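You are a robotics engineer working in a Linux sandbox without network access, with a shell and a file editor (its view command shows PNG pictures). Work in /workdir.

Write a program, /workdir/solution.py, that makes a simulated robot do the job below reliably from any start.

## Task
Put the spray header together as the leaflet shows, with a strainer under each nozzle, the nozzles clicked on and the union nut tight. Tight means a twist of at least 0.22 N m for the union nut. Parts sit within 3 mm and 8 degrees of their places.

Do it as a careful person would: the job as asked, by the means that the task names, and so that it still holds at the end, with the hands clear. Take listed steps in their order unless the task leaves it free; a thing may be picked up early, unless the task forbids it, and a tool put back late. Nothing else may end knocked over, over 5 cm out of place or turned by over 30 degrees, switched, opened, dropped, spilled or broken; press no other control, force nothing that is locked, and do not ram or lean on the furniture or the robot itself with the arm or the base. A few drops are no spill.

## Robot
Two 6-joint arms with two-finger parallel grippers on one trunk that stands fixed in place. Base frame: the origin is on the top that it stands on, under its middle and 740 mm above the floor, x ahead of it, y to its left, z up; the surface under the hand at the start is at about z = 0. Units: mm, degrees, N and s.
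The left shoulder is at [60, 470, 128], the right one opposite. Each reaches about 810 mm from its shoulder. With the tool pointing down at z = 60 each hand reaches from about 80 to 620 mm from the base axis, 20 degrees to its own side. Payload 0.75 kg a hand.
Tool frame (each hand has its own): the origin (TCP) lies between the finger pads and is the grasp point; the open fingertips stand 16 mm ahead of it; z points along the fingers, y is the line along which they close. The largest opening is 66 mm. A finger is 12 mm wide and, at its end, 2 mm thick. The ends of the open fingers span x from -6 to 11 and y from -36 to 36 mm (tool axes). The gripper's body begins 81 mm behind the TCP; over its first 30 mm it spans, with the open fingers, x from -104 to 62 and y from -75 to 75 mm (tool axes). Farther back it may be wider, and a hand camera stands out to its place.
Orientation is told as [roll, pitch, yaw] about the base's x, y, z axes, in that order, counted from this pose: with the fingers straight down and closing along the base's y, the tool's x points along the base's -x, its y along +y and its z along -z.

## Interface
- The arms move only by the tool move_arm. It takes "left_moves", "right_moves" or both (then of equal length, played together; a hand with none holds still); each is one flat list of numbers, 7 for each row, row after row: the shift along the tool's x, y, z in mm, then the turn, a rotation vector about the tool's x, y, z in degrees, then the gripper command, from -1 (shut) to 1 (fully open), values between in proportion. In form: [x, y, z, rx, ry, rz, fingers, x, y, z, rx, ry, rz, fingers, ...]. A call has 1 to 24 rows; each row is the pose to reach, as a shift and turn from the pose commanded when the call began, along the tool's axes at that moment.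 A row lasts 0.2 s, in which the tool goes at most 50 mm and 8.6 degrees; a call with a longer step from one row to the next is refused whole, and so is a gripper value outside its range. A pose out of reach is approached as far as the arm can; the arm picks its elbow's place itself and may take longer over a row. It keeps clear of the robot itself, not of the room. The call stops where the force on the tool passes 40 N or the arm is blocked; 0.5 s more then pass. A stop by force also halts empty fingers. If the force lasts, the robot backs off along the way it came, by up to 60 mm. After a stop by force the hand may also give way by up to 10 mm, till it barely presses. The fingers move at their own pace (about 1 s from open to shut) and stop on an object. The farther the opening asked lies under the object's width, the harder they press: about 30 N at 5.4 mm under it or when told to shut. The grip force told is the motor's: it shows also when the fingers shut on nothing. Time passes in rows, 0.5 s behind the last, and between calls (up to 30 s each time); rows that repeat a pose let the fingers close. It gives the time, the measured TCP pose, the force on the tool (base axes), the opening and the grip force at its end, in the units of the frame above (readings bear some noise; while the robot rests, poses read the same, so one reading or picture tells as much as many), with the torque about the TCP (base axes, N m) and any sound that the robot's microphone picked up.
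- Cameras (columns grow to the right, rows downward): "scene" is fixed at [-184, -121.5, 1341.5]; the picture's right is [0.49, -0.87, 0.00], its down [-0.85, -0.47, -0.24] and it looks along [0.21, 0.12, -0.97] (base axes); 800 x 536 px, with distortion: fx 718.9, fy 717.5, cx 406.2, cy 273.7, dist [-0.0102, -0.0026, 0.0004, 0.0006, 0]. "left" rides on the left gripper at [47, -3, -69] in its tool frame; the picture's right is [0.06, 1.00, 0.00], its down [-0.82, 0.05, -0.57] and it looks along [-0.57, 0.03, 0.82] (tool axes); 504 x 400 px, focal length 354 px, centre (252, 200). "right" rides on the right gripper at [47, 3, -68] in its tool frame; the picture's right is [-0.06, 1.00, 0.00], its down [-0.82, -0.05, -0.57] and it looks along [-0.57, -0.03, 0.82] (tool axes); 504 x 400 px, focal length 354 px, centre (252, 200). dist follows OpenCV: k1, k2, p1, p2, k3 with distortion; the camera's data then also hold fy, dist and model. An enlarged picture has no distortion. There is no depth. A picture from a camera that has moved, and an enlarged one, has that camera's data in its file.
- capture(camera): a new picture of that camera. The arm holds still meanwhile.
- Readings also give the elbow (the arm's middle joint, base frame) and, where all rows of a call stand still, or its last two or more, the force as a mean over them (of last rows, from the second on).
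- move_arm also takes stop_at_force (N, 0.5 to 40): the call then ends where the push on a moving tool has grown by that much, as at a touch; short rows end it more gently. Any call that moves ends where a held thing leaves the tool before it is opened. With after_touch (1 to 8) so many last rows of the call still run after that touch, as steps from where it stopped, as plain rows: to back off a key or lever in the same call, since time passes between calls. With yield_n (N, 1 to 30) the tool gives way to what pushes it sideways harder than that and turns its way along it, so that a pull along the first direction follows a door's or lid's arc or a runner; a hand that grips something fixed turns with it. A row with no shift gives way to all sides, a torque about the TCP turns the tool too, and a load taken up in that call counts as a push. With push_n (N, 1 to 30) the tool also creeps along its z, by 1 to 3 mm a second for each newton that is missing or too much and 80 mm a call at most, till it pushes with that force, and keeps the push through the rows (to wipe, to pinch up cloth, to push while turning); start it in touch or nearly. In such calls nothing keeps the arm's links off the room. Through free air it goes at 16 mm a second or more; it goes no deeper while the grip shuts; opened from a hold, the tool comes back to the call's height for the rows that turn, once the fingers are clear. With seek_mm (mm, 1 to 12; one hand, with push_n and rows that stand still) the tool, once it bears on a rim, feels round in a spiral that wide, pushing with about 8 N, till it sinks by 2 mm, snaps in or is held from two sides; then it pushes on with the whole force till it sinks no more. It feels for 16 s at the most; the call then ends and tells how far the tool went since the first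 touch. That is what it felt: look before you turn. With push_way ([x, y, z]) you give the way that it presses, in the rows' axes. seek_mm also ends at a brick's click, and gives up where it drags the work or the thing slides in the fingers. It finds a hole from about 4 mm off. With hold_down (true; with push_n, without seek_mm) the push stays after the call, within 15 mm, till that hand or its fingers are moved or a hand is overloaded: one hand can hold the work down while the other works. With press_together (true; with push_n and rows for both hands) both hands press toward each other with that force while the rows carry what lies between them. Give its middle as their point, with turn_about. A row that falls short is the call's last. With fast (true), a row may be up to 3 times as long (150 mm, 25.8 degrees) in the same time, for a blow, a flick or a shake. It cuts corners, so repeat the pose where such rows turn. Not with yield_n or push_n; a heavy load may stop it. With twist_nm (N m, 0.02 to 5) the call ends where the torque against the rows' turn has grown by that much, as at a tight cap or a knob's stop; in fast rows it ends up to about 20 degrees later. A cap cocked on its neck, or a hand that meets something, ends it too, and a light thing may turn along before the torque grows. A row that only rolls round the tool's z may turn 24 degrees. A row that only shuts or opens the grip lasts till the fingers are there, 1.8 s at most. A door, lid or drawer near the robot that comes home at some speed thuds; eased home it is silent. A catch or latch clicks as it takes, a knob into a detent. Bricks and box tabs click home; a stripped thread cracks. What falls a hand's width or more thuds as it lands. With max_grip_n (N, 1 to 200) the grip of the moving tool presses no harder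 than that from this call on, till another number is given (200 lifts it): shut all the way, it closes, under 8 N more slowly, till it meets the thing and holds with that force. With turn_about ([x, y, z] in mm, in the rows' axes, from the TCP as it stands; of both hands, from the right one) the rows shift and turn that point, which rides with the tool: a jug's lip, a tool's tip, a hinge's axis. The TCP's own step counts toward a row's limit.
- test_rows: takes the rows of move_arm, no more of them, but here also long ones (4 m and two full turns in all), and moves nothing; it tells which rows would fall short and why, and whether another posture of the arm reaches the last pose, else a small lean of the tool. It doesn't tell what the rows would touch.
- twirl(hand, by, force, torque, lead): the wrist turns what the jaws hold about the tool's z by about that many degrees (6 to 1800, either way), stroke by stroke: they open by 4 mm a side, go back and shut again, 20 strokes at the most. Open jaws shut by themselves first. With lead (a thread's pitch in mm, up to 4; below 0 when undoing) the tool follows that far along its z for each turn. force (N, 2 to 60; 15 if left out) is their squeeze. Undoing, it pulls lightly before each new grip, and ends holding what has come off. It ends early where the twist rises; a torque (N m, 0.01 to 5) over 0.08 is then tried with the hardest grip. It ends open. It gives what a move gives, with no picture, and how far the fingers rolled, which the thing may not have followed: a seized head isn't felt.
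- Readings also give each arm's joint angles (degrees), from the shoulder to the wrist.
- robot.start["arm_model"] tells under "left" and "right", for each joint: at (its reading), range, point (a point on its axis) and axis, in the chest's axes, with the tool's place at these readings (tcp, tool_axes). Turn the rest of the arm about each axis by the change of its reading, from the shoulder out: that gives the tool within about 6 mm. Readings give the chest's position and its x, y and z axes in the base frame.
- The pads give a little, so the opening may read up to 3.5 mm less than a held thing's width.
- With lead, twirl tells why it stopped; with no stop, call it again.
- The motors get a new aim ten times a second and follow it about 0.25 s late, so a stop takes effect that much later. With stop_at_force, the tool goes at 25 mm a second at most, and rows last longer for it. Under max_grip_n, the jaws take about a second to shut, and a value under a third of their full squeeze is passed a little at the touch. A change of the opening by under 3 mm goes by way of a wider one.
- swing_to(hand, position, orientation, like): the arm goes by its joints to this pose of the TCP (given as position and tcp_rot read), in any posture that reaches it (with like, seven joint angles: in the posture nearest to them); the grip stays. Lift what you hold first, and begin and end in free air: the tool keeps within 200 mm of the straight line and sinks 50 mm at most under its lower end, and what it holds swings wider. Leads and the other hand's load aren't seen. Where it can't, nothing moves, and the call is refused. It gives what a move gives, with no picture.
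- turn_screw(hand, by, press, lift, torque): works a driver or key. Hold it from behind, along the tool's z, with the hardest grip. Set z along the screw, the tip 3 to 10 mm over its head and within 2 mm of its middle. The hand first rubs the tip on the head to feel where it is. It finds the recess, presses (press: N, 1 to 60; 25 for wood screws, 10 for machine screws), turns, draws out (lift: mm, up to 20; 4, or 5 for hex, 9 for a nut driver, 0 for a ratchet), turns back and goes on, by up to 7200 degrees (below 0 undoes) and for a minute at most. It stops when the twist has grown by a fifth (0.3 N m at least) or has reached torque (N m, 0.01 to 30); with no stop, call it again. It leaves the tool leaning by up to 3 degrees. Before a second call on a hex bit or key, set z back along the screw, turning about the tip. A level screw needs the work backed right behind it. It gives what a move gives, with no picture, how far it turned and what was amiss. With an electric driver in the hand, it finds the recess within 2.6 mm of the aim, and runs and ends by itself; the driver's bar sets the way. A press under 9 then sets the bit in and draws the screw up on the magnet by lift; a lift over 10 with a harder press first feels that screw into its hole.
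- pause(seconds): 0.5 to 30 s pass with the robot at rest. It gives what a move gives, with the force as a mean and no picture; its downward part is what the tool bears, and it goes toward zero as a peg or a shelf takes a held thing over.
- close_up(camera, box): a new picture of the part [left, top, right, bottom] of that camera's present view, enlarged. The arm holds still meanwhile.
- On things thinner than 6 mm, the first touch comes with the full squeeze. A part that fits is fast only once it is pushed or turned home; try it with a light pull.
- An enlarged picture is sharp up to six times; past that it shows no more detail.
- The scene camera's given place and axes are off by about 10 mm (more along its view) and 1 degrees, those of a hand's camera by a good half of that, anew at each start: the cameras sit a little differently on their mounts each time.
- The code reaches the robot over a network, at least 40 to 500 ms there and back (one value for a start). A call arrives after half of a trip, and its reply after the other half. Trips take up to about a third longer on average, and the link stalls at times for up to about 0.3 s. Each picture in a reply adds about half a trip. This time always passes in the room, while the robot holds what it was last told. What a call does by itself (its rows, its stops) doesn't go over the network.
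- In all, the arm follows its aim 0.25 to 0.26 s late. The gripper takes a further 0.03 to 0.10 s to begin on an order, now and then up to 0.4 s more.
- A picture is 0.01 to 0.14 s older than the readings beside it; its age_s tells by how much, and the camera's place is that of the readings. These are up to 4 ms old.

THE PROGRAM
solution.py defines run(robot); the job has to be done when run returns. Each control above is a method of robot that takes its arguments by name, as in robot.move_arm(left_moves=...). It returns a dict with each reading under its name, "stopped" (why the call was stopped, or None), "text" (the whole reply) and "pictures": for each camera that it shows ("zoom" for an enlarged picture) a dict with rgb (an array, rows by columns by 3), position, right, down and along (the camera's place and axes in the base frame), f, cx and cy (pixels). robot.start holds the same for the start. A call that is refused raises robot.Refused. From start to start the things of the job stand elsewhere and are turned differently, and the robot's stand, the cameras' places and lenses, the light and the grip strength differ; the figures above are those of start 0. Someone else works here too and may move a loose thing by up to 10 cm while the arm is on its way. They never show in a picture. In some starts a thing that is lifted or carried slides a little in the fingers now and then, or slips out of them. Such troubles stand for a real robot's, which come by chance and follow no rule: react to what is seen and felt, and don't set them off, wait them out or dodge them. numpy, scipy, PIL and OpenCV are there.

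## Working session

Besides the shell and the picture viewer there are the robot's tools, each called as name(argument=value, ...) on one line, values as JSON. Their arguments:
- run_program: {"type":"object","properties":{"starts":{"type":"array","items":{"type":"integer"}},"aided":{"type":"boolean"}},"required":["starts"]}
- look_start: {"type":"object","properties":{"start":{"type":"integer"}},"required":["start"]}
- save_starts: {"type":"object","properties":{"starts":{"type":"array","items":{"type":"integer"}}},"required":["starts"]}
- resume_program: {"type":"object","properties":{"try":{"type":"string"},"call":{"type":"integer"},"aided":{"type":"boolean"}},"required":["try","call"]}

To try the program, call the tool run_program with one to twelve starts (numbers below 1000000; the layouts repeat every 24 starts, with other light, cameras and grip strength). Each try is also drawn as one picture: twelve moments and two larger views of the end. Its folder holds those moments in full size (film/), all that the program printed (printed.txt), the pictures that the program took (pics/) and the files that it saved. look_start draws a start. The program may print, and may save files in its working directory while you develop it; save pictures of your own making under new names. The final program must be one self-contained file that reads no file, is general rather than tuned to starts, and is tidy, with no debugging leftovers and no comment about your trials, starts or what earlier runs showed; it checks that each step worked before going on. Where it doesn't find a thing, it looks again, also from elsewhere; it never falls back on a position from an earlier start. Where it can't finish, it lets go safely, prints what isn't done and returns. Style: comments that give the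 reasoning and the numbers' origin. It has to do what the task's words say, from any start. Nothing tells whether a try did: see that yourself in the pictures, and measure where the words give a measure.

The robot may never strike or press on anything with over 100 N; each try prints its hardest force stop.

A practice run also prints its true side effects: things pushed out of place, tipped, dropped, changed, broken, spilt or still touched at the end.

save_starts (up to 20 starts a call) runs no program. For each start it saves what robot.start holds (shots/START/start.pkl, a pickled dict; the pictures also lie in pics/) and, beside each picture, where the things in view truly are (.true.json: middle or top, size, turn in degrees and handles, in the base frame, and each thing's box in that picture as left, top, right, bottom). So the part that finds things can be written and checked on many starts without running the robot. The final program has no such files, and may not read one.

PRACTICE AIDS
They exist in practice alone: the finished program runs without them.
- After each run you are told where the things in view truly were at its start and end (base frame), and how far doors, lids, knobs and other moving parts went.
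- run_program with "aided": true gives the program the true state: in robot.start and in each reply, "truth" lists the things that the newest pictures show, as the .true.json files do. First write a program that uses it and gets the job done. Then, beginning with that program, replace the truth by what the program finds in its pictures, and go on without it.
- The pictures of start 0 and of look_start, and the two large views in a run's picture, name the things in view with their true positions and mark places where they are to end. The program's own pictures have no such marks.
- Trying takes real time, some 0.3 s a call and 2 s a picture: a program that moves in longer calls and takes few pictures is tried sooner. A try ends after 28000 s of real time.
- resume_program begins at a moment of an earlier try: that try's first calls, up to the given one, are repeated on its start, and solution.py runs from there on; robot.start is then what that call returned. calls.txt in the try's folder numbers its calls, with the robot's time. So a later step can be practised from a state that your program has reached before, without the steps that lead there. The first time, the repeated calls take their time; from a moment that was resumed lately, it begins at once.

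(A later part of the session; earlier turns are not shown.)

View /workdir/tmp/m.png

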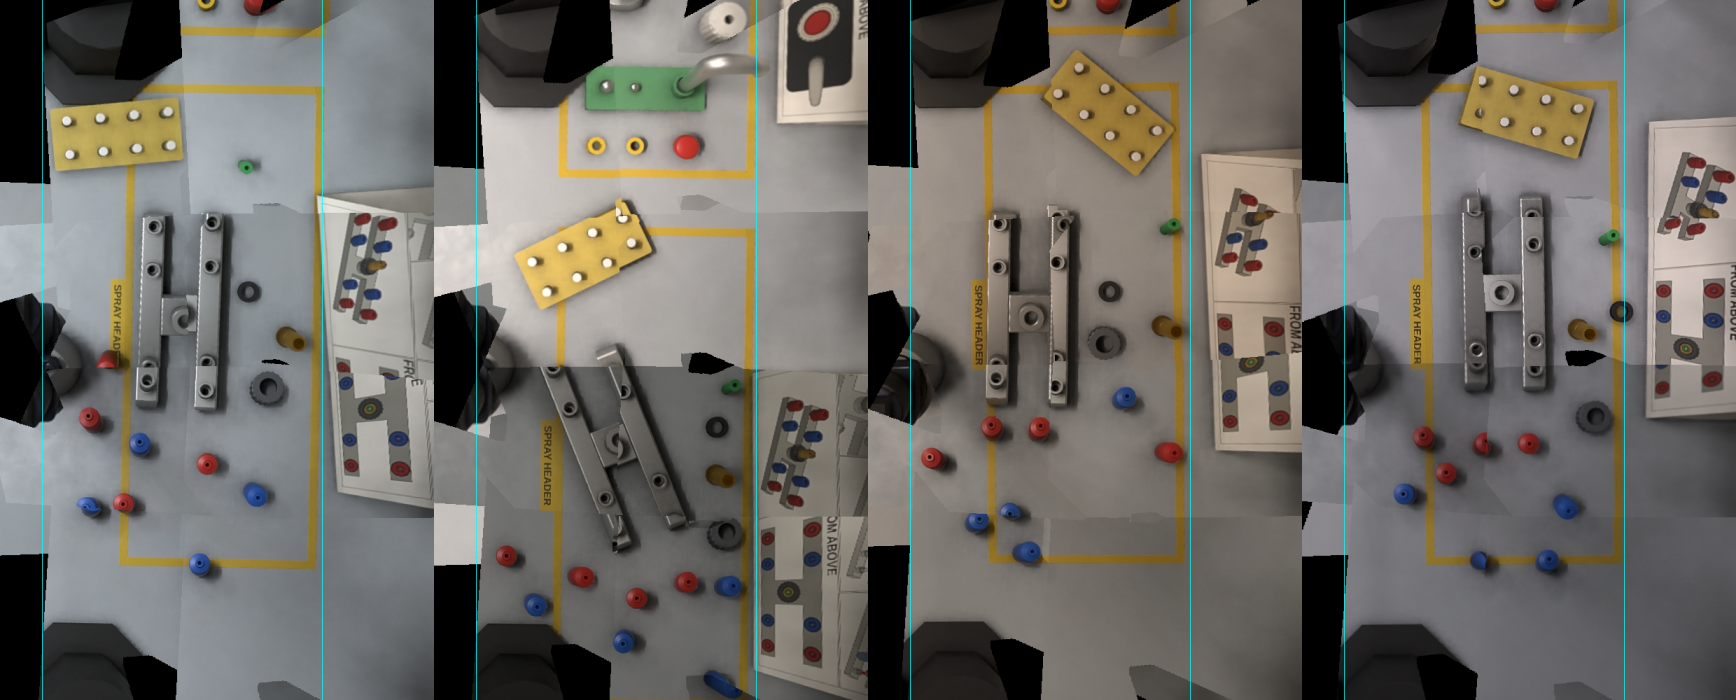

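```bash
cd /workdir; ls; ls src dev; cat src/a_base.py
```

```text
dev
pics
runs
shots
solution.py
src
start0
tmp
tools_montage.py
dev:
a1.py
a2.py
a3.py
a4.py
col.py
dbg.py
e1.py
e2.py
e3.py
fing.py
fing2.py
fit1.py
fit2.py
fit3.py
fit4.py
fit5.py
geo.py
kin.py
lib0.py
off.py
pic.py
v1.py
x1.py
x2.py
x3.py
x4.py
x5.py

src:
a_base.py
b_view.py
c_cal.py
import cv2
import numpy as np
from scipy.optimize import least_squares
from scipy.spatial.transform import Rotation

UP = np.array([0.0, 0.0, 1.0])
DOWN = np.diag([-1.0, 1.0, -1.0])       # the tool's axes at roll = pitch = yaw = 0
JOINTS = [0, 1, 3, 4, 5, 6]             # the third of the seven readings is no real joint
TIP = np.array([3.5, -0.5, 16.0])       # middle between the fingers' ends, in tool axes


def unit(v):
    return v / np.linalg.norm(v, axis=-1, keepdims=True)


def flat(v):
    """The level part of a vector."""
    return np.array([v[0], v[1], 0.0])


def at(p, z):
    return np.array([p[0], p[1], z], float)


def span(a, b):
    """Distance on the table."""
    return float(np.hypot(a[0] - b[0], a[1] - b[1]))


def heading(angle):
    return np.array([np.cos(np.radians(angle)), np.sin(np.radians(angle)), 0.0])


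def turn(v):
    """Rotation matrix of a rotation vector in degrees."""
    return cv2.Rodrigues(np.radians(np.asarray(v, float)))[0]


def rotvec(R):
    return Rotation.from_matrix(R).as_rotvec(degrees=True)


def axes(angles):
    """The tool's axes at [roll, pitch, yaw]; roll and pitch ride with the yaw."""
    return Rotation.from_euler("xyz", angles, degrees=True).as_matrix() @ DOWN


class Arm:
    """One arm. A pose is six numbers: the true place of TIP, then roll, pitch and yaw."""

    def __init__(self, robot, hand):
        start = robot.start
        model = start["arm_model"][hand]
        chest = np.array(start["chest position"])
        self.robot, self.hand = robot, hand
        self.side = 1 if hand == "left" else -1
        self.zero = np.array(model["at"])[JOINTS]
        self.limits = np.array(model["range"])[JOINTS]
        self.pivots = np.array(model["point"])[JOINTS] + chest
        self.spindles = unit(np.array(model["axis"])[JOINTS])
        self.skews = np.array([np.cross(np.eye(3), a) for a in self.spindles])
        self.tcp = np.array(model["tcp"]) + chest
        self.tool = Rotation.from_matrix(np.array(model["tool_axes"]).T).as_matrix()
        self.shoulder = self.pivots[1]
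        self.errors = np.zeros(24)      # see ERROR_SPREAD
        self.opening = 66.0
        self.q = self.zero
        self.take(start)
        self.pull = np.zeros(6)
        picture = start["pictures"][hand]
        p, R = self.chain(self.q)[:2]
        self.mount = R.T @ (picture["position"] - p), R.T @ picture_axes(picture)

    # Kinematics

    def chain(self, q):
        """TCP, tool axes and each joint's line for joint angles q (one set or many)."""
        a = np.radians(q - self.zero)[..., None, None]
        steps = np.eye(3) + np.sin(a) * self.skews + (1 - np.cos(a)) * (self.skews @ self.skews)
        R, t, lines = np.eye(3), np.zeros(3), []
        for i, pivot in enumerate(self.pivots):
            point = R @ pivot + t
            lines.append((point, R @ self.spindles[i]))
            R = R @ steps[..., i, :, :]
            t = point - R @ pivot
        return R @ self.tcp + t, R @ self.tool, lines

    def real(self, q, errors=None):
        """The angles that the links truly stand at when the motors read q."""
        e = self.errors if errors is None else errors
        return q + e[:6] + e[6:12] * np.sin(np.radians(q)) + e[12:18] * np.cos(np.radians(q))

    def frame(self, q, true=True):
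        """Place, axes and Jacobian (per degree): of the true TIP, or of the TCP as it is read."""
        p, R, lines = self.chain(self.real(q) if true else q)
        if true:
            p = p + R @ TIP
        points, spindles = np.array(lines).transpose(1, 0, 2)
        return p, R, np.vstack([np.radians(np.cross(spindles, p - points)).T, spindles.T])

    def solve(self, p, R, q, true=True):
        """Joint readings for a pose, by Newton's method from q; None out of reach."""
        for _ in range(30):
            p1, R1, J = self.frame(q, true)
            step = np.linalg.solve(J, np.r_[p - p1, rotvec(R @ R1.T)])
            q = q + step * min(1, 20 / max(abs(step).max(), 1e-9))
            if abs(step).max() < 0.01:
                return q
        return None

    def camera(self, q, errors=None):
        """True place and axes of the hand's camera."""
        e = self.errors if errors is None else errors
        p, R, _ = self.chain(self.real(q, e))
        return p + R @ (self.mount[0] + e[18:21]), R @ self.mount[1] @ turn(e[21:24])

    def bearing(self, p):
        return np.degrees(np.arctan2(p[1] - self.shoulder[1], p[0] - self.shoulder[0]))

    def stretch(self, pose):
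        """Distance from shoulder to wrist in a pose; upper arm and forearm add up to 606 mm."""
        return np.linalg.norm(pose[:3] - axes(pose[3:]) @ (TIP + [0, 0, 200]) - self.shoulder)

    def pose(self):
        """The present pose. The yaw is counted through the wrist's roll, so it does not wrap."""
        p, R, _ = self.frame(self.q)
        angles = Rotation.from_matrix(R @ DOWN).as_euler("xyz", degrees=True)
        angles[2] += 360 * np.round((self.side * (self.q[5] - self.q[0]) - angles[2]) / 360)
        return np.r_[p, angles]

    def take(self, reply):
        """Keeps a reply's readings. The TCP is read more finely than the joints, so they come from it."""
        read = {key[len(self.hand) + 1:]: value for key, value in reply.items() if key.startswith(self.hand)}
        rough = np.array(read["joint angles"])[JOINTS]
        fine = self.solve(np.array(read["position"]), axes(read["tcp_rot"]), rough, true=False)
        self.q = rough if fine is None else fine
        self.width, self.force = read["gripper_width"], np.array(read["wrist_force"])
        self.reply = reply

    # Motion

    def play(self, q):
        """Degrees by which each joint trails its command while it moves (friction over stiffness).

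        The shoulder's share grows with the weight it bears, that is with the reach.
        """
        reach = span(self.chain(q)[0], self.shoulder)
        return np.array([0.13, 0.15 + 0.0013 * reach, 0.1 + 0.0008 * reach, 0.1, 0.35, 0.24])

    def lead(self, track):
        """Commands that take the joints along a track: each is kept ahead by its play."""
        pull, last = self.pull, self.q
        commands = [last + pull]
        for q in track:
            # A joint that has hardly anywhere to go is not pulled through all its play: it would jump.
            room = 4 * abs(q - last)
            pull = pull + np.clip(np.sign(q - last) * self.play(q) - pull, -room, room)
            last = q
            (p0, R0, _), (p1, R1, _) = self.chain(commands[-1]), self.chain(q + pull)
            if np.linalg.norm(p1 - p0) > 49 or np.linalg.norm(rotvec(R0.T @ R1)) > 8.4:     # a row's limits
                commands.append((commands[-1] + q + pull) / 2)
            commands.append(q + pull)
        return np.array(commands)

    def drive(self, track, opening=None, **options):
        """Follows a list of joint angles, with the jaws told to this opening; says why it stopped, if it did."""
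        if opening is not None:
            self.opening = opening
        commands = self.lead(track)
        for i in range(0, len(commands) - 1, 21):       # 21 rows stay under half a turn
            p, R, _ = self.chain(commands[i:i + 22])
            rows = np.c_[(p[1:] - p[0]) @ R[0], rotvec(R[0].T @ R[1:]), np.full(len(p) - 1, self.opening / 33 - 1)]
            self.take(self.robot.move_arm(**{self.hand + "_moves": rows.ravel().tolist()}, **options))
            most = 1.3 * self.play(self.q)
            self.pull = np.clip(commands[i + len(p) - 1] - self.q, -most, most)
            if self.reply["stopped"]:
                return self.reply["stopped"]
        return None

    def track(self, poses, speed=36.0):
        """Joint angles along straight lines through the poses, `speed` mm a row, easing into the last."""
        here, q, track = self.pose(), self.q, []
        for k, pose in enumerate(poses):
            way = np.asarray(pose, float) - here
            count = max(1, int(np.ceil(max(np.linalg.norm(way[:3]) / speed, np.linalg.norm(way[3:]) / 7))))
            shares = list(np.arange(1, count + 1) / count)
            if k == len(poses) - 1 and np.linalg.norm(way[:3]) > 14 * count:
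                shares[-1:] = [1 - 0.3 / count, 1, 1]
            for share in shares:
                step = here + share * way
                q = self.solve(step[:3], axes(step[3:]), q)
                if q is None or (q < self.limits[:, 0]).any() or (q > self.limits[:, 1]).any():
                    raise Trouble(f"the {self.hand} hand cannot reach {np.round(step)}")
                track.append(q)
            here = here + way
        return track

    def move(self, *poses, speed=36.0, **options):
        return self.drive(self.track(poses, speed), **options)

    def jaws(self, opening, **options):
        self.drive([self.q], opening, **options)

    def look(self, box=None):
        """A picture from the hand's camera, or an enlarged part of it."""
        if box is None:
            picture = self.robot.capture(camera=self.hand)["pictures"][self.hand]
        else:
            picture = self.robot.close_up(camera=self.hand, box=box)["pictures"]["zoom"]
        return View(self, picture)


class Trouble(Exception):
    """A step cannot be done."""


def picture_axes(picture):
    return Rotation.from_matrix(np.c_[picture["right"], picture["down"], picture["along"]]).as_matrix()
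```

```bash
cd /workdir; cat src/b_view.py
```

```text
# Seeing

def sample(image, uv):
    """The image's values at the pixels uv (any shape); zero outside."""
    points = np.asarray(uv, np.float32).reshape(-1, 2)
    padded = np.zeros((len(points) // 512 * 512 + 512, 2), np.float32)
    padded[:len(points)] = points
    values = cv2.remap(image, padded.reshape(-1, 512, 2), None, cv2.INTER_LINEAR)
    return values.reshape(len(padded), -1)[:len(points)].reshape(np.shape(uv)[:-1] + image.shape[2:])


def edge_field(rgb):
    """Per pixel: edge strength times the cosine and sine of twice the edge's angle, and the strength.

    Doubling the angle makes it all one whether a rim shows light on dark or dark on light.
    """
    g = cv2.GaussianBlur(np.log(rgb.astype(np.float32) + 20), (0, 0), 0.7)
    gx, gy = cv2.Scharr(g, cv2.CV_32F, 1, 0) / 32, cv2.Scharr(g, cv2.CV_32F, 0, 1) / 32
    return np.dstack([(gx * gx - gy * gy).mean(2), (2 * gx * gy).mean(2), (gx * gx + gy * gy).mean(2)])


GRAIN = 0.012 ** 2      # edge strength that the cameras' grain alone reaches


def grid(half, step, first=(1, 0, 0), second=(0, 1, 0)):
    """Shifts on a square grid in the plane of two directions."""
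    a = np.arange(-round(half / step), round(half / step) + 1) * step
    return (a[:, None, None] * np.array(first, float) + a[None, :, None] * np.array(second, float)).reshape(-1, 3)


def finger_outline(width, side, length=1.0):
    """A finger's silhouette from the hand's camera, in tool axes: outer edge, end, inner edge."""
    corners = np.array([[5 + 2.3 * length, 1.5 + 8.7 * length, -15 * length], [5, 1.5, 0], [5, 0, 0], [-5, 0, 0],
                        [-5 - 5.2 * length, 1.45 * length, -15 * length]])
    return TIP + (corners + [0, width / 2, 0]) * [1, side, 1]


class View:
    """A picture from a hand's camera, placed by the arm's calibration."""

    def __init__(self, arm, picture):
        self.arm, self.width = arm, arm.width
        self.rgb, self.f = picture["rgb"], picture["f"]
        self.mid = np.array([picture["cx"], picture["cy"]]) - 0.5
        R = picture_axes(picture) @ arm.mount[1].T
        self.q = arm.solve(picture["position"] - R @ arm.mount[0], R, arm.q, true=False)
        self.edges = edge_field(self.rgb)
        self.update()

    def update(self):
        """Takes over the arm's latest calibration, and masks out the fingers."""
        self.eye, self.R = self.arm.camera(self.q)
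        self.tip, self.tool, _ = self.arm.frame(self.q)
        self.free = np.ones(self.rgb.shape[:2], np.float32)
        for side in (-1, 1):
            corners = self.pixels(self.from_tool(finger_outline(self.width - 1.5, side, 3.5) + [0.7, 0, 0.7]))
            below = [[corners[-1, 0], 9999], [side * 9999, 9999], [side * 9999, corners[0, 1]]]
            cv2.fillPoly(self.free, [np.round(np.vstack([corners, below])).astype(np.int32)], 0)

    def from_tool(self, points):
        return self.tip + (points - TIP) @ self.tool.T

    def pixels(self, points):
        v = (points - self.eye) @ self.R
        return self.mid + self.f * v[..., :2] / np.maximum(v[..., 2:], 1e-3)

    def ground(self, uv, z):
        """Where the rays of the pixels uv meet the height z."""
        uv = np.asarray(uv, float)
        rays = np.concatenate([(uv - self.mid) / self.f, np.ones(uv.shape[:-1] + (1,))], -1) @ self.R.T
        return self.eye + rays * (z - self.eye[2]) / np.minimum(rays[..., 2:], -1e-3)

    def shows(self, points):
        return sample(self.free, self.pixels(points)) > 0.99

    def match(self, outline, shifts, sharp=False):
        """How well the picture's edges run along an outline (points, tangents) at each shift: -1 to 1.

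        With sharp, strong edges count more, which makes the peak narrow.
        """
        points, tangents = outline
        tx, ty = unit(self.pixels(points + 0.1 * tangents) - self.pixels(points)).T.astype(np.float32)
        e = sample(self.edges, self.pixels(points + shifts[:, None]))
        along = (e[..., 0] * (ty * ty - tx * tx) - e[..., 1] * 2 * tx * ty) / (e[..., 2] + GRAIN)
        return (along * e[..., 2] ** 0.25 if sharp else along).mean(1)

    def visible(self, outline):
        keep = self.shows(outline[0])
        return outline[0][keep], outline[1][keep]

    def locate(self, shape, foot, half, axis=UP, plane=((1, 0, 0), (0, 1, 0))):
        """Best place of a shape within `half` mm of foot: its foot, the match and the share in view."""
        coarse = max(0.3, 1.1 * np.linalg.norm(foot - self.eye) / self.f)      # about a pixel
        for size, step in ((half, coarse), (coarse * 1.5, coarse / 3), (coarse / 2, coarse / 10)):
            whole = shape.outline(foot, axis, self.eye)
            seen = self.visible(whole)
            if len(seen[0]) < 12:
                return foot, 0.0, 0.0
            shifts = grid(size, step, *plane)
            shift = shifts[self.match(seen, shifts, sharp=size != half).argmax()]
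            foot = foot + shift
        return foot, float(self.match(seen, shift[None])[0]), len(seen[0]) / len(whole[0])


class Shape:
    """A turned part: outer and inner radius over the height, as lists of (radius, height)."""

    def __init__(self, outer, inner=((0, 0),), rims=None):
        self.outer, self.inner = np.array(outer, float), np.array(inner, float)
        self.radius, self.height = self.outer.max(0)
        self.rims = np.array(rims if rims else [rim for rim in (*outer, *inner) if rim[0]], float)

    def solid(self, points):
        r, z = np.hypot(points[..., 0], points[..., 1]), points[..., 2]
        outer, inner = (np.interp(z, *profile.T[::-1]) for profile in (self.outer, self.inner))
        return (z > self.outer[0, 1] + 0.2) & (z < self.height - 0.2) & (r < outer - 0.2) & (r > inner + 0.2 * np.sign(inner))

    def outline(self, foot, axis, eye):
        """Points and tangents of the rims and sides that are seen from the eye, about 1.3 mm apart."""
        rise = (eye - foot) @ axis
        toward = unit(eye - foot - rise * axis + 1e-6)
        frame = np.array([toward, np.cross(axis, toward), axis])
        eye = frame @ (eye - foot)
        points, tangents = [], []
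        for r, z in self.rims:
            a = np.linspace(0, 2 * np.pi, int(8 + 4 * r), endpoint=False)
            points.append(np.c_[r * np.cos(a), r * np.sin(a), np.full(len(a), z)])
            tangents.append(np.c_[-np.sin(a), np.cos(a), 0 * a])
        for (r0, z0), (r1, z1) in zip(self.outer, self.outer[1:]):
            cosine = (r0 + (r1 - r0) * (eye[2] - z0) / max(z1 - z0, 1e-6)) / eye[0]
            if z1 - z0 > 2.5 and z0 >= 0 and abs(cosine) < 0.9:
                share = np.arange(0.7, z1 - z0, 1.5)[:, None] / (z1 - z0)
                for sine in np.sqrt(1 - cosine ** 2) * np.array([-1, 1]):
                    low, high = (np.array([r * cosine, r * sine, z]) for r, z in ((r0, z0), (r1, z1)))
                    points.append(low + share * (high - low))
                    tangents.append(unit(high - low) + 0 * share)
        points, tangents = np.vstack(points), np.vstack(tangents)
        steps = np.array([0.7, 1.4, 2.2, 3.2, 4.5, 6, 8, 11, 14, 18, 23, 29, 36])[:, None, None]
        seen = ~self.solid(points + steps * unit(eye - points)).any(0)
        return foot + points[seen] @ frame, tangents[seen] @ frame


# The header's sizes, measured in enlarged pictures. Mouths are counted from their top face.
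PORT = Shape([(10, -12), (10, 0)], [(6.5, -1), (7.5, 0)], rims=[(6.5, -1), (7.5, 0), (9.7, 0)])
INLET = Shape([(16, -12), (16, 0)], [(8.5, -1), (9.5, 0)], rims=[(8.5, -1), (9.5, 0), (15.7, 0)])
MOUTHS = np.array([[a, b, 36] for a in (-118, -62, 62, 118) for b in (-42, 42)] + [[0, 0, 40]], float)


def mouths(header):
    """The eight ports and the inlet of a header that lies at (x, y, yaw)."""
    return MOUTHS @ turn([0, 0, header[2]]).T + at(header, 0)


def ring_peaks(view):
    """Places at the ports' height that look like a port from above, and how much so."""
    scale, corner = 1.5, np.array([0, -380])
    xy = np.stack(np.meshgrid(np.arange(630), np.arange(1140)), -1) / scale + corner
    uv = view.pixels(np.dstack([xy, np.full(xy.shape[:2], 36.0)])).astype(np.float32)
    e = edge_field(cv2.remap(view.rgb, uv, None, cv2.INTER_CUBIC, borderMode=cv2.BORDER_REPLICATE))
    x, y = np.meshgrid(*[np.arange(-18, 19) / scale] * 2)
    ring = sum(np.exp(-(np.hypot(x, y) - r) ** 2) for r in (6.8, 9.7))
    score = sum(cv2.filter2D(e[..., i] / (e[..., 2] + GRAIN / 2), -1, ring / ring.sum() * wave(2 * np.arctan2(y, x)))
                for i, wave in enumerate((np.cos, np.sin)))
    peaks = (score == cv2.dilate(score, np.ones((25, 25)))) & (score > 0.35)
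    order = np.argsort(-score[peaks])[:30]
    return xy[peaks][order], score[peaks][order]


def spot_header(view, guess=None):
    """The header's (x, y, yaw) in a view, and which port shows at which pixel; None if it is not there.

    The arm may still be off by degrees, so the pattern of ports may come out 8 % too large or small.
    """
    found, scores = ring_peaks(view)
    found, ports = found @ [1, 1j], MOUTHS[:8, :2] @ [1, 1j]
    a, b = np.triu_indices(len(found), 1)
    i, j = np.nonzero(~np.eye(8, dtype=bool))
    twists = (found[a] - found[b])[:, None] / (ports[i] - ports[j])
    middles = found[a][:, None] - twists * ports[i]
    fits = abs(abs(twists) - 1) < 0.08
    if guess is not None:
        fits &= (abs(middles - complex(*guess[:2])) < 55) & (abs(np.angle(twists / np.exp(1j * np.radians(guess[2])))) < 0.25)
    if not fits.any():
        return None
    twists, middles = twists[fits], middles[fits]
    gaps = abs((middles[:, None] + twists[:, None] * ports)[..., None] - found)
    best = (np.maximum(1 - (gaps.min(2) / 8) ** 2, 0) * scores[gaps.argmin(2)]).sum(1).argmax()
    hits = {k: found[gaps[best, k].argmin()] for k in range(8) if gaps[best, k].min() < 7}
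    if len(hits) < (6 if guess is None else 5):
        return None
    header = np.array([middles[best].real, middles[best].imag, np.degrees(np.angle(twists[best]))])
    return header, {k: view.pixels(np.array([p.real, p.imag, 36])) for k, p in hits.items()}


def spot_fingers(views):
    """The pixels of both fingers' ends. In the median of many views only the fingers stay sharp."""
    view = views[0]
    grey = cv2.GaussianBlur(np.log(np.median([v.rgb for v in views], 0).mean(2).astype(np.float32) + 20), (0, 0), 0.7)
    ends = []
    for side in (-1, 1):
        corners = view.pixels(view.from_tool(finger_outline(view.width, side, 0.8)))
        share = np.linspace(0.1, 0.9, 12)[:, None]
        points = np.vstack([corners[k] + share * (corners[k + 1] - corners[k]) for k in (0, 2, 3)])
        outward = np.repeat(unit(np.diff(corners, axis=0))[[0, 2, 3], ::-1] * [-side, side], 12, 0)
        shift = np.zeros(2)
        for half, step, gap in ((60, 1.5, 2.5), (2, 0.1, 0.8)):
            shifts = shift + grid(half, step)[:, :2]
            uv = points + shifts[:, None]
            contrast = np.tanh(sample(grey, uv + gap * outward) - sample(grey, uv - gap * outward))
            shift = shifts[contrast.mean(1).argmax()]
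        ends.append(corners[2:4].mean(0) + shift)
    return np.array(ends)


# How far each unknown of an arm may be off: the joints' zeros, a share that changes with the
# angle (sine, cosine), and the camera's place and turn on its mount. Degrees and mm.
ERROR_SPREAD = np.repeat([3.0, 0.5, 0.5, 5.0, 0.7], [6, 6, 6, 3, 3])


def fit_arms(arms, header, sightings, fingers):
    """Fits both arms' errors and the header's place to sightings (view, {mouth: pixel}) and finger ends."""
    tables = []
    for arm in arms:
        rows = [(view, k, uv) for view, seen in sightings if view.arm is arm for k, uv in seen.items()]
        tables.append((np.array([v.q for v, _, _ in rows]), [k for _, k, _ in rows],
                       np.array([(uv - v.mid) / v.f for v, _, uv in rows])))

    def misses(x):
        """Distances in mm between the rays and the things they should meet."""
        out = []
        for arm, errors, (q, which, rays) in zip(arms, x[3:].reshape(2, -1) * ERROR_SPREAD, tables):
            if which:
                eye, R = arm.camera(q, errors)
                v = np.einsum("ni,nij->nj", mouths(x[:3])[which] - eye, R)
                out.append(v[:, :2] - rays * v[:, 2:])
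            if arm in fingers:
                view, ends = fingers[arm]
                v = TIP + np.outer([-1, 1], [0, view.width / 2, 0]) - arm.mount[0] - errors[18:21]
                v = v @ arm.mount[1] @ turn(errors[21:24])
                out.append(5 * (v[:, :2] - (ends - view.mid) / view.f * v[:, 2:]))     # weighs as many views
        return np.concatenate(out).ravel()

    def costs(x, scale):
        m = misses(x) / scale
        return np.r_[np.sign(m) * np.sqrt(np.log1p(m * m)) * scale / 0.3, x[3:]]

    x = np.r_[header, *(arm.errors / ERROR_SPREAD for arm in arms)]
    for scale in (20, 3, 0.6):       # outliers count less and less
        x = least_squares(costs, x, args=(scale,), max_nfev=8).x
    for arm, errors in zip(arms, x[3:].reshape(2, -1) * ERROR_SPREAD):
        arm.errors = errors
    for view, _ in sightings:
        view.update()
    return x[:3], misses(x)
```

```bash
cd /workdir; cat src/c_cal.py; cat dev/dbg.py dev/x5.py dev/off.py dev/col.py; cat tools_montage.py
```

```text
# Calibration

def aim(arm, point, distance, angles):
    """The pose from which the camera sees a point at this distance, just above the fingers in the picture."""
    middle = arm.bearing(point)
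    angles = np.r_[angles[:2], np.clip(angles[2], middle - 155, middle + 155)]      # the wrist rolls 175 either way
    ahead = np.array([47, 0, -69]) + distance * np.array([-0.33, 0, 0.94]) - TIP      # 19 degrees off the tool's z
    pose = np.r_[point - axes(angles) @ ahead, angles]
    while arm.stretch(pose) > 575:
        pose[:3] += 5 * unit(flat(arm.shoulder - pose[:3]))
    return pose


def rest(arm):
    return np.array([250, 330 * arm.side, 220, 0, 0, 0], float)


def withdraw(arm):
    """Parks the arm high up on its own side."""
    pose = arm.pose()
    if span(pose, rest(arm)) > 15 or pose[2] < 200:
        arm.move(aim_up(arm, pose), rest(arm))


def aim_up(arm, pose):
    return np.r_[pose[:2], max(pose[2], 130), pose[3:]]


def find_header(arms):
    for x, y, yaw in ((210, 40, 0), (210, -80, 0), (230, 130, -30), (230, -130, 30), (290, 40, 0), (150, -40, 60)):
        arm, other = arms if y > 0 else arms[::-1]
        withdraw(other)
        arm.move(aim(arm, np.array([x, y, 36]), 320, [0, 8, yaw]))
        spotted = spot_header(arm.look())
        if spotted:
            return spotted[0]
    raise Trouble("the header was not found")


def measure_mouths(view, header, half):
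    """The pixels of the mouths that show well, within `half` mm of where they are expected."""
    near = {k: mouth for k, mouth in enumerate(mouths(header))
            if view.shows(mouth) and span(mouth, view.eye) < 1.1 * (view.eye[2] - mouth[2])}
    shapes, shift, seen = [PORT] * 8 + [INLET], np.zeros(3), {}
    if near and half > 5:       # far off: first one shift for them all
        outlines = [view.visible(shapes[k].outline(mouth, UP, view.eye)) for k, mouth in near.items()]
        shifts = grid(half, 1.0)
        shift, half = shifts[view.match([np.vstack(part)[::2] for part in zip(*outlines)], shifts).argmax()], 5
    for k, mouth in near.items():
        place, match, share = view.locate(shapes[k], mouth + shift, half)
        if match > 0.45 and share > 0.9:
            seen[k] = view.pixels(place)
    return seen


# Views of the header for the left arm: distance, roll, pitch, yaw, shift along y. The right arm's are
# their mirror images. Each wrist joint swings widely, so that its error can be told from the others.
ROUND = [(310, 0, 8, 0, 0), (300, -12, 12, 30, 0), (240, 10, -5, 70, 0), (160, 0, 0, 100, 30), (170, -8, 8, 20, 60),
         (240, 14, -5, -10, 0), (160, 0, 0, -30, -30), (290, 0, 14, -70, 20), (160, 8, 0, -100, 80),
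         (240, -12, -8, -140, 30), (170, 0, 0, -170, 60)]


def gauge(arms, header):
    """One round of each arm over the header; its place, or None where the views do not agree."""
    sightings, fingers = [], {}
    for arm, other in (arms, arms[::-1]):
        withdraw(other)
        views = []
        for distance, roll, pitch, yaw, shift in ROUND:
            point = np.array([header[0], header[1] + shift * arm.side, 36])
            arm.move(aim(arm, point, distance, [roll * arm.side, pitch, yaw * arm.side]))
            view = arm.look()
            views.append(view)
            spotted = spot_header(view, header)
            sightings.append((view, spotted[1] if spotted else measure_mouths(view, header, 24)))
            if sightings[-1][1]:
                header, _ = fit_arms(arms, header, sightings, fingers)
            elif len(views) > 2 and not any(seen for _, seen in sightings[-3:]):
                return None
        fingers[arm] = views[0], spot_fingers(views)
    for half in (10, 3, 1.5):
        header, _ = fit_arms(arms, header, sightings, fingers)
        sightings = [(view, measure_mouths(view, header, half)) for view, _ in sightings]
    header, misses = fit_arms(arms, header, sightings, fingers)
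    note("gauge", header, np.percentile(abs(misses), [50, 90, 99]), [len(s) for v, s in sightings])
    blank = sum(not seen for _, seen in sightings)
    return header if blank <= 3 and np.percentile(abs(misses), 90) < 1 else None


def calibrate(arms):
    """Finds how far the arms and their cameras truly stand from their readings, with the header as gauge.

    If the views disagree, the header has been moved meanwhile, and it all starts anew.
    """
    for _ in range(4):
        for arm in arms:
            arm.errors = np.zeros(24)
        header = gauge(arms, find_header(arms))
        if header is not None:
            return header
    raise Trouble("the cameras could not be calibrated on the header")


# Views of the table for the left arm (x, y, pitch, yaw), mirrored for the right.
SURVEY = [(280, 330, 10, 0), (80, 290, 10, 0), (140, 130, 10, -90), (280, 110, 10, 0)]

import pickle
np.set_printoptions(precision=2,suppress=True,linewidth=200)
SPY=[]
def note(*a): print('[%d %.0f]'%(SPY[0].n,SPY[0].t) if SPY else '',*[round(float(x),2) if isinstance(x,float) else x for x in a],flush=True)
class Spy:
    def __init__(s,robot):
        s.r=robot; s.start=robot.start; s.Refused=robot.Refused; s.log=[('start',{},s.slim(robot.start))]; s.n=0; s.truth=robot.start.get('truth'); s.t=0; SPY.append(s); s.arms=[]
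    def slim(s,o):
        d={a:b for a,b in o.items() if a not in('pictures',)}
        d['pictures']={c:{a:(b if a!='rgb' else cv2.imencode('.png',b)[1]) for a,b in p.items()} for c,p in o.get('pictures',{}).items()}
        if d['pictures']: d['cal']={a.hand:(a.errors.copy(),a.width) for a in getattr(s,'arms',[])}
        return d
    def __getattr__(s,name):
        if name=='arms': return []
        def f(**k):
            o=getattr(s.r,name)(**k); s.n+=1; s.log.append((name,k,s.slim(o))); s.truth=o.get('truth',s.truth); s.t=o.get('time',s.t)
            return o
        return f
    def save(s): pickle.dump(s.log,open('log.pkl','wb'))
def run(robot):
    r=Spy(robot)
    try:
      arms=r.arms=[Arm(r,h) for h in('left','right')]
      for a in arms: withdraw(a)
      h=calibrate(arms)
      for a,o in (arms[::-1],arms):
          withdraw(o)
          for x,y,p,yaw in SURVEY:
              a.move(aim(a,np.array([x,y*a.side,0]),330,[0,p,yaw*a.side])); a.look()
      withdraw(a)
    finally: r.save()
import sys,glob,pickle,os; sys.path[:0]=['/workdir']
from tools_montage import montage
exec(''.join(open(f).read() for f in sorted(glob.glob('/workdir/src/*.py'))))
np.set_printoptions(precision=2,suppress=True,linewidth=200)
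def note(*a): print(*a)
class R_:
    class Refused(Exception): pass
def load(run,lo=0,hi=10**9):
    L=pickle.load(open(f'/workdir/runs/{run}/log.pkl','rb')); r=R_(); r.start=L[0][2]
    arms={h:Arm(r,h) for h in('left','right')}; V=[]
    cal=[o['cal'] for _,_,o in L if o.get('cal')][-1]
    for h,a in arms.items(): a.errors=cal[h][0]
    for n,(nm,k,o) in enumerate(L):
        for h,a in arms.items():
            if h+'_position' in o and (n+3>=lo and n<=hi): a.take(o)
        if nm in('capture','close_up') and k['camera']!='scene' and lo<=n<=hi:
            p=dict(list(o['pictures'].values())[0]); p['rgb']=cv2.imdecode(p['rgb'],1); a=arms[k['camera']]; a.width=o['cal'][a.hand][1]
            v=View(a,p); v.n=n; v.truth=o.get('truth'); V.append(v)
    return arms,V,L
def draw(v,outs=(),s=1,box=None,col=(0,0,255)):
    im=v.rgb[:,:,::-1]; o=np.zeros(2)
    if box is not None: im=im[box[1]:box[3],box[0]:box[2]]; o=np.array(box[:2])
    im=cv2.resize(im,None,fx=s,fy=s,interpolation=cv2.INTER_CUBIC)
    for P in outs:
        for u in (v.pixels(P)-o+.5)*s-.5: cv2.circle(im,tuple(int(x*16) for x in u),8,col,-1,cv2.LINE_AA,4)
    return im
exec(open('/workdir/dev/off.py').read())
S={'flow restrictor':(Shape([(8,0),(8,28)],[(3,28)]),5.5,28,0),'sealing washer':(Shape([(15,0),(15,8)],[(9,0),(9,8)]),12,8,0),
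'hose tail':(Shape([(15,0),(15,3),(11.4,3),(11.4,37),(9.7,43)],[(7,43)]),8.4,43,0),'nut':(Shape([(22,0),(22,17),(20,18.5)],[(12,18.5)]),16,18.5,0),
'red nozzle':(Shape([(14,0),(14,26),(13,28.5),(6,31),(5,33)],[(2.5,33)]),10,30,0),'jet strainer':(Shape([(6,9.5),(6,24)]),3,24,4)}
S['blue nozzle']=S['red nozzle']; C={}; ims={}
for run in('015_start2','015_start4','015_start7','015_start21','014_start0','014_start12'):
    arms,V,L=load(run); T=L[0][2]['truth']
    if '014' in run: V=[v for v in V if v.arm.hand=='left']
    white={a:np.median(np.vstack([np.log(v.rgb[v.free>0][::50]+10.)-np.log(v.rgb[v.free>0][::50,1:2]+10.) for v in V[:23] if v.arm is a]),0) for a in {v.arm for v in V}}
    print(run,list(white.values()))
    for v in V:
        for t in T:
            if t['name'] not in S: continue
            sh,r,z,z0=S[t['name']]; p=at(t['centre'],z0)
            if not v.shows(p+[0,0,z]) or span(p,v.eye)>0.9*v.eye[2]: continue
            q,m,share=v.locate(sh,p,10)
            if share<.95: continue
            ring=lambda r,z: q+np.array([heading(a)*r+[0,0,z] for a in range(0,360,15)])
            c=np.median(np.log(sample(v.rgb,v.pixels(ring(r,z)))+10.),0)-white[v.arm]; bg=np.median(np.log(v.rgb[v.free>0][::50,1]+10.))
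            C.setdefault(t['name'],[]).append([c[0]-c[1],c[2]-c[1],c.mean()-bg,m,span(p,q)])
            u=v.pixels(q+[0,0,z/2]).astype(int); k=int(30*354/np.linalg.norm(q-v.eye))
            if k<u[0]<504-k and k<u[1]<400-k: ims.setdefault(t['name'],[]).append((k,cv2.resize(draw(v,[sh.outline(q,UP,v.eye)[0]],100/k,[u[0]-k,u[1]-k,u[0]+k,u[1]+k],(0,255,255)),(200,200))))
for k,c in C.items(): print(k,len(c)); print(np.percentile(c,[1,10,50,90,99],axis=0).T)
M=[]
for k,l in ims.items():
    l.sort(key=lambda x:-x[0]); M+=[l[i*len(l)//12][1] for i in range(8)]
montage(M,'/workdir/tmp/m.png',8)
import cv2, numpy as np, sys
def montage(files, out, cols, scale=1.0, labels=None):
    ims=[]
    for i,f in enumerate(files):
        im=cv2.imread(f) if isinstance(f,str) else f
        im=cv2.resize(im,None,fx=scale,fy=scale,interpolation=cv2.INTER_AREA if scale<1 else cv2.INTER_CUBIC)
        if labels: cv2.putText(im,str(labels[i]),(5,18),0,0.6,(0,255,255),2)
        ims.append(im)
    h=max(i.shape[0] for i in ims); w=max(i.shape[1] for i in ims)
    rows=(len(ims)+cols-1)//cols
    M=np.zeros((rows*h,cols*w,3),np.uint8)
    for k,im in enumerate(ims):
        M[k//cols*h:k//cols*h+im.shape[0],k%cols*w:k%cols*w+im.shape[1]]=im
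    cv2.imwrite(out,M)
if __name__=='__main__':
    import os
    montage(sys.argv[4:],sys.argv[1],int(sys.argv[2]),float(sys.argv[3]),[os.path.basename(f)[:-4] for f in sys.argv[4:]])
```

```bash
cd /workdir; ls start0/pics pics shots | head -60; ls runs; ls runs/015_start2; cat shots/0/pics/*scene.true.json 2>/dev/null | head -50
```

```text
pics:

shots:
0
1
10
11
12
13
14
15
16
17
18
19
2
20
21
22
23
3
4
5
6
7
8
9

start0/pics:
000_left.json
000_left.png
000_right.json
000_right.png
000_scene.json
000_scene.png
002_start1
004_start4
005_start0
006_start0
007_start0
007_start3
008_start0
008_start3
009_start0
010_start0
011_start5
011_start8
012_start0
012_start4
013_start0
013_start4
014_start0
014_start12
014_start2
014_start21
014_start4
014_start7
015_start2
015_start21
015_start4
015_start7
calls.txt
film
film.png
log.pkl
pics
printed.txt
solution.py
{"time_s": 0.0, "things": [{"name": "spray header", "centre": [203.0, 62.0, 20.0], "size": [280.0, 114.0, 40.0], "yaw": -108.0, "tilt": 0, "foot_top_z": [0.0, 40.0], "box": [346, 163, 485, 303]}, {"name": "jet strainer", "centre": [61.0, 302.0, 16.0], "size": [12.0, 12.0, 24.0], "yaw": 111.0, "tilt": 0, "foot_top_z": [4.0, 28.0], "box": [268, 228, 275, 237]}, {"name": "jet strainer", "centre": [103.0, 318.0, 16.0], "size": [12.0, 12.0, 24.0], "yaw": 111.0, "tilt": 0, "foot_top_z": [4.0, 28.0], "box": [273, 207, 280, 215]}, {"name": "jet strainer", "centre": [144.0, 333.0, 16.0], "size": [12.0, 12.0, 24.0], "yaw": 111.0, "tilt": 0, "foot_top_z": [4.0, 28.0], "box": [277, 186, 284, 195]}, {"name": "jet strainer", "centre": [185.0, 349.0, 16.0], "size": [12.0, 12.0, 24.0], "yaw": 111.0, "tilt": 0, "foot_top_z": [4.0, 28.0], "box": [281, 166, 288, 174]}, {"name": "jet strainer", "centre": [77.0, 261.0, 16.0], "size": [12.0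, 12.0, 24.0], "yaw": 111.0, "tilt": 0, "foot_top_z": [4.0, 28.0], "box": [290, 232, 297, 240]}, {"name": "jet strainer", "centre": [118.0, 277.0, 16.0], "size": [12.0, 12.0, 24.0], "yaw": 111.0, "tilt": 0, "foot_top_z": [4.0, 28.0], "box": [294, 210, 301, 219]}, {"name": "jet strainer", "centre": [159.0, 292.0, 16.0], "size": [12.0, 12.0, 24.0], "yaw": 111.0, "tilt": 0, "foot_top_z": [4.0, 28.0], "box": [299, 190, 306, 198]}, {"name": "jet strainer", "centre": [200.0, 308.0, 16.0], "size": [12.0, 12.0, 24.0], "yaw": 111.0, "tilt": 0, "foot_top_z": [4.0, 28.0], "box": [303, 169, 310, 177]}, {"name": "flow restrictor", "centre": [337.0, 173.0, 14.0], "size": [16.0, 16.0, 28.0], "yaw": 127.0, "tilt": 0, "foot_top_z": [0.0, 28.0], "box": [395, 144, 403, 157]}, {"name": "sealing washer", "centre": [336.0, 129.0, 4.0], "size": [30.0, 30.0, 8.0], "yaw": 87.0, "tilt": 0, "foot_top_z": [0.0, 8.0], "box": [410, 155, 425, 171]}, {"name": "hose tail", "centre": [352.0, 63.0, 22.0], "size": [30.0, 30.0, 43.0], "yaw": 94.0, "tilt": 0, "foot_top_z": [0.0, 43.0], "box": [443, 161, 457, 179]}, {"name": "red nozzle", "centre": [148.0, -133.0, 17.0], "size": [28.0, 28.0, 33.0], "yaw": 99.0, "tilt": 0, "foot_top_z": [0.0, 33.0], "box": [481, 294, 497, 312]}, {"name": "blue nozzle", "centre": [88.0, -191.0, 17.0], "size": [28.0, 28.0, 33.0], "yaw": 85.0, "tilt": 0, "foot_top_z": [0.0, 33.0], "box": [493, 336, 510, 353]}, {"name": "blue nozzle", "centre": [33.0, -217.0, 17.0], "size": [28.0, 28.0, 33.0], "yaw": 105.0, "tilt": 0, "foot_top_z": [0.0, 33.0], "box": [492, 368, 509, 385]}, {"name": "red nozzle", "centre": [223.0, -139.0, 17.0], "size": [28.0, 28.0, 33.0], "yaw": 76.0, "tilt": 0, "foot_top_z": [0.0, 33.0], "box": [502, 263, 518, 280]}]}
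```

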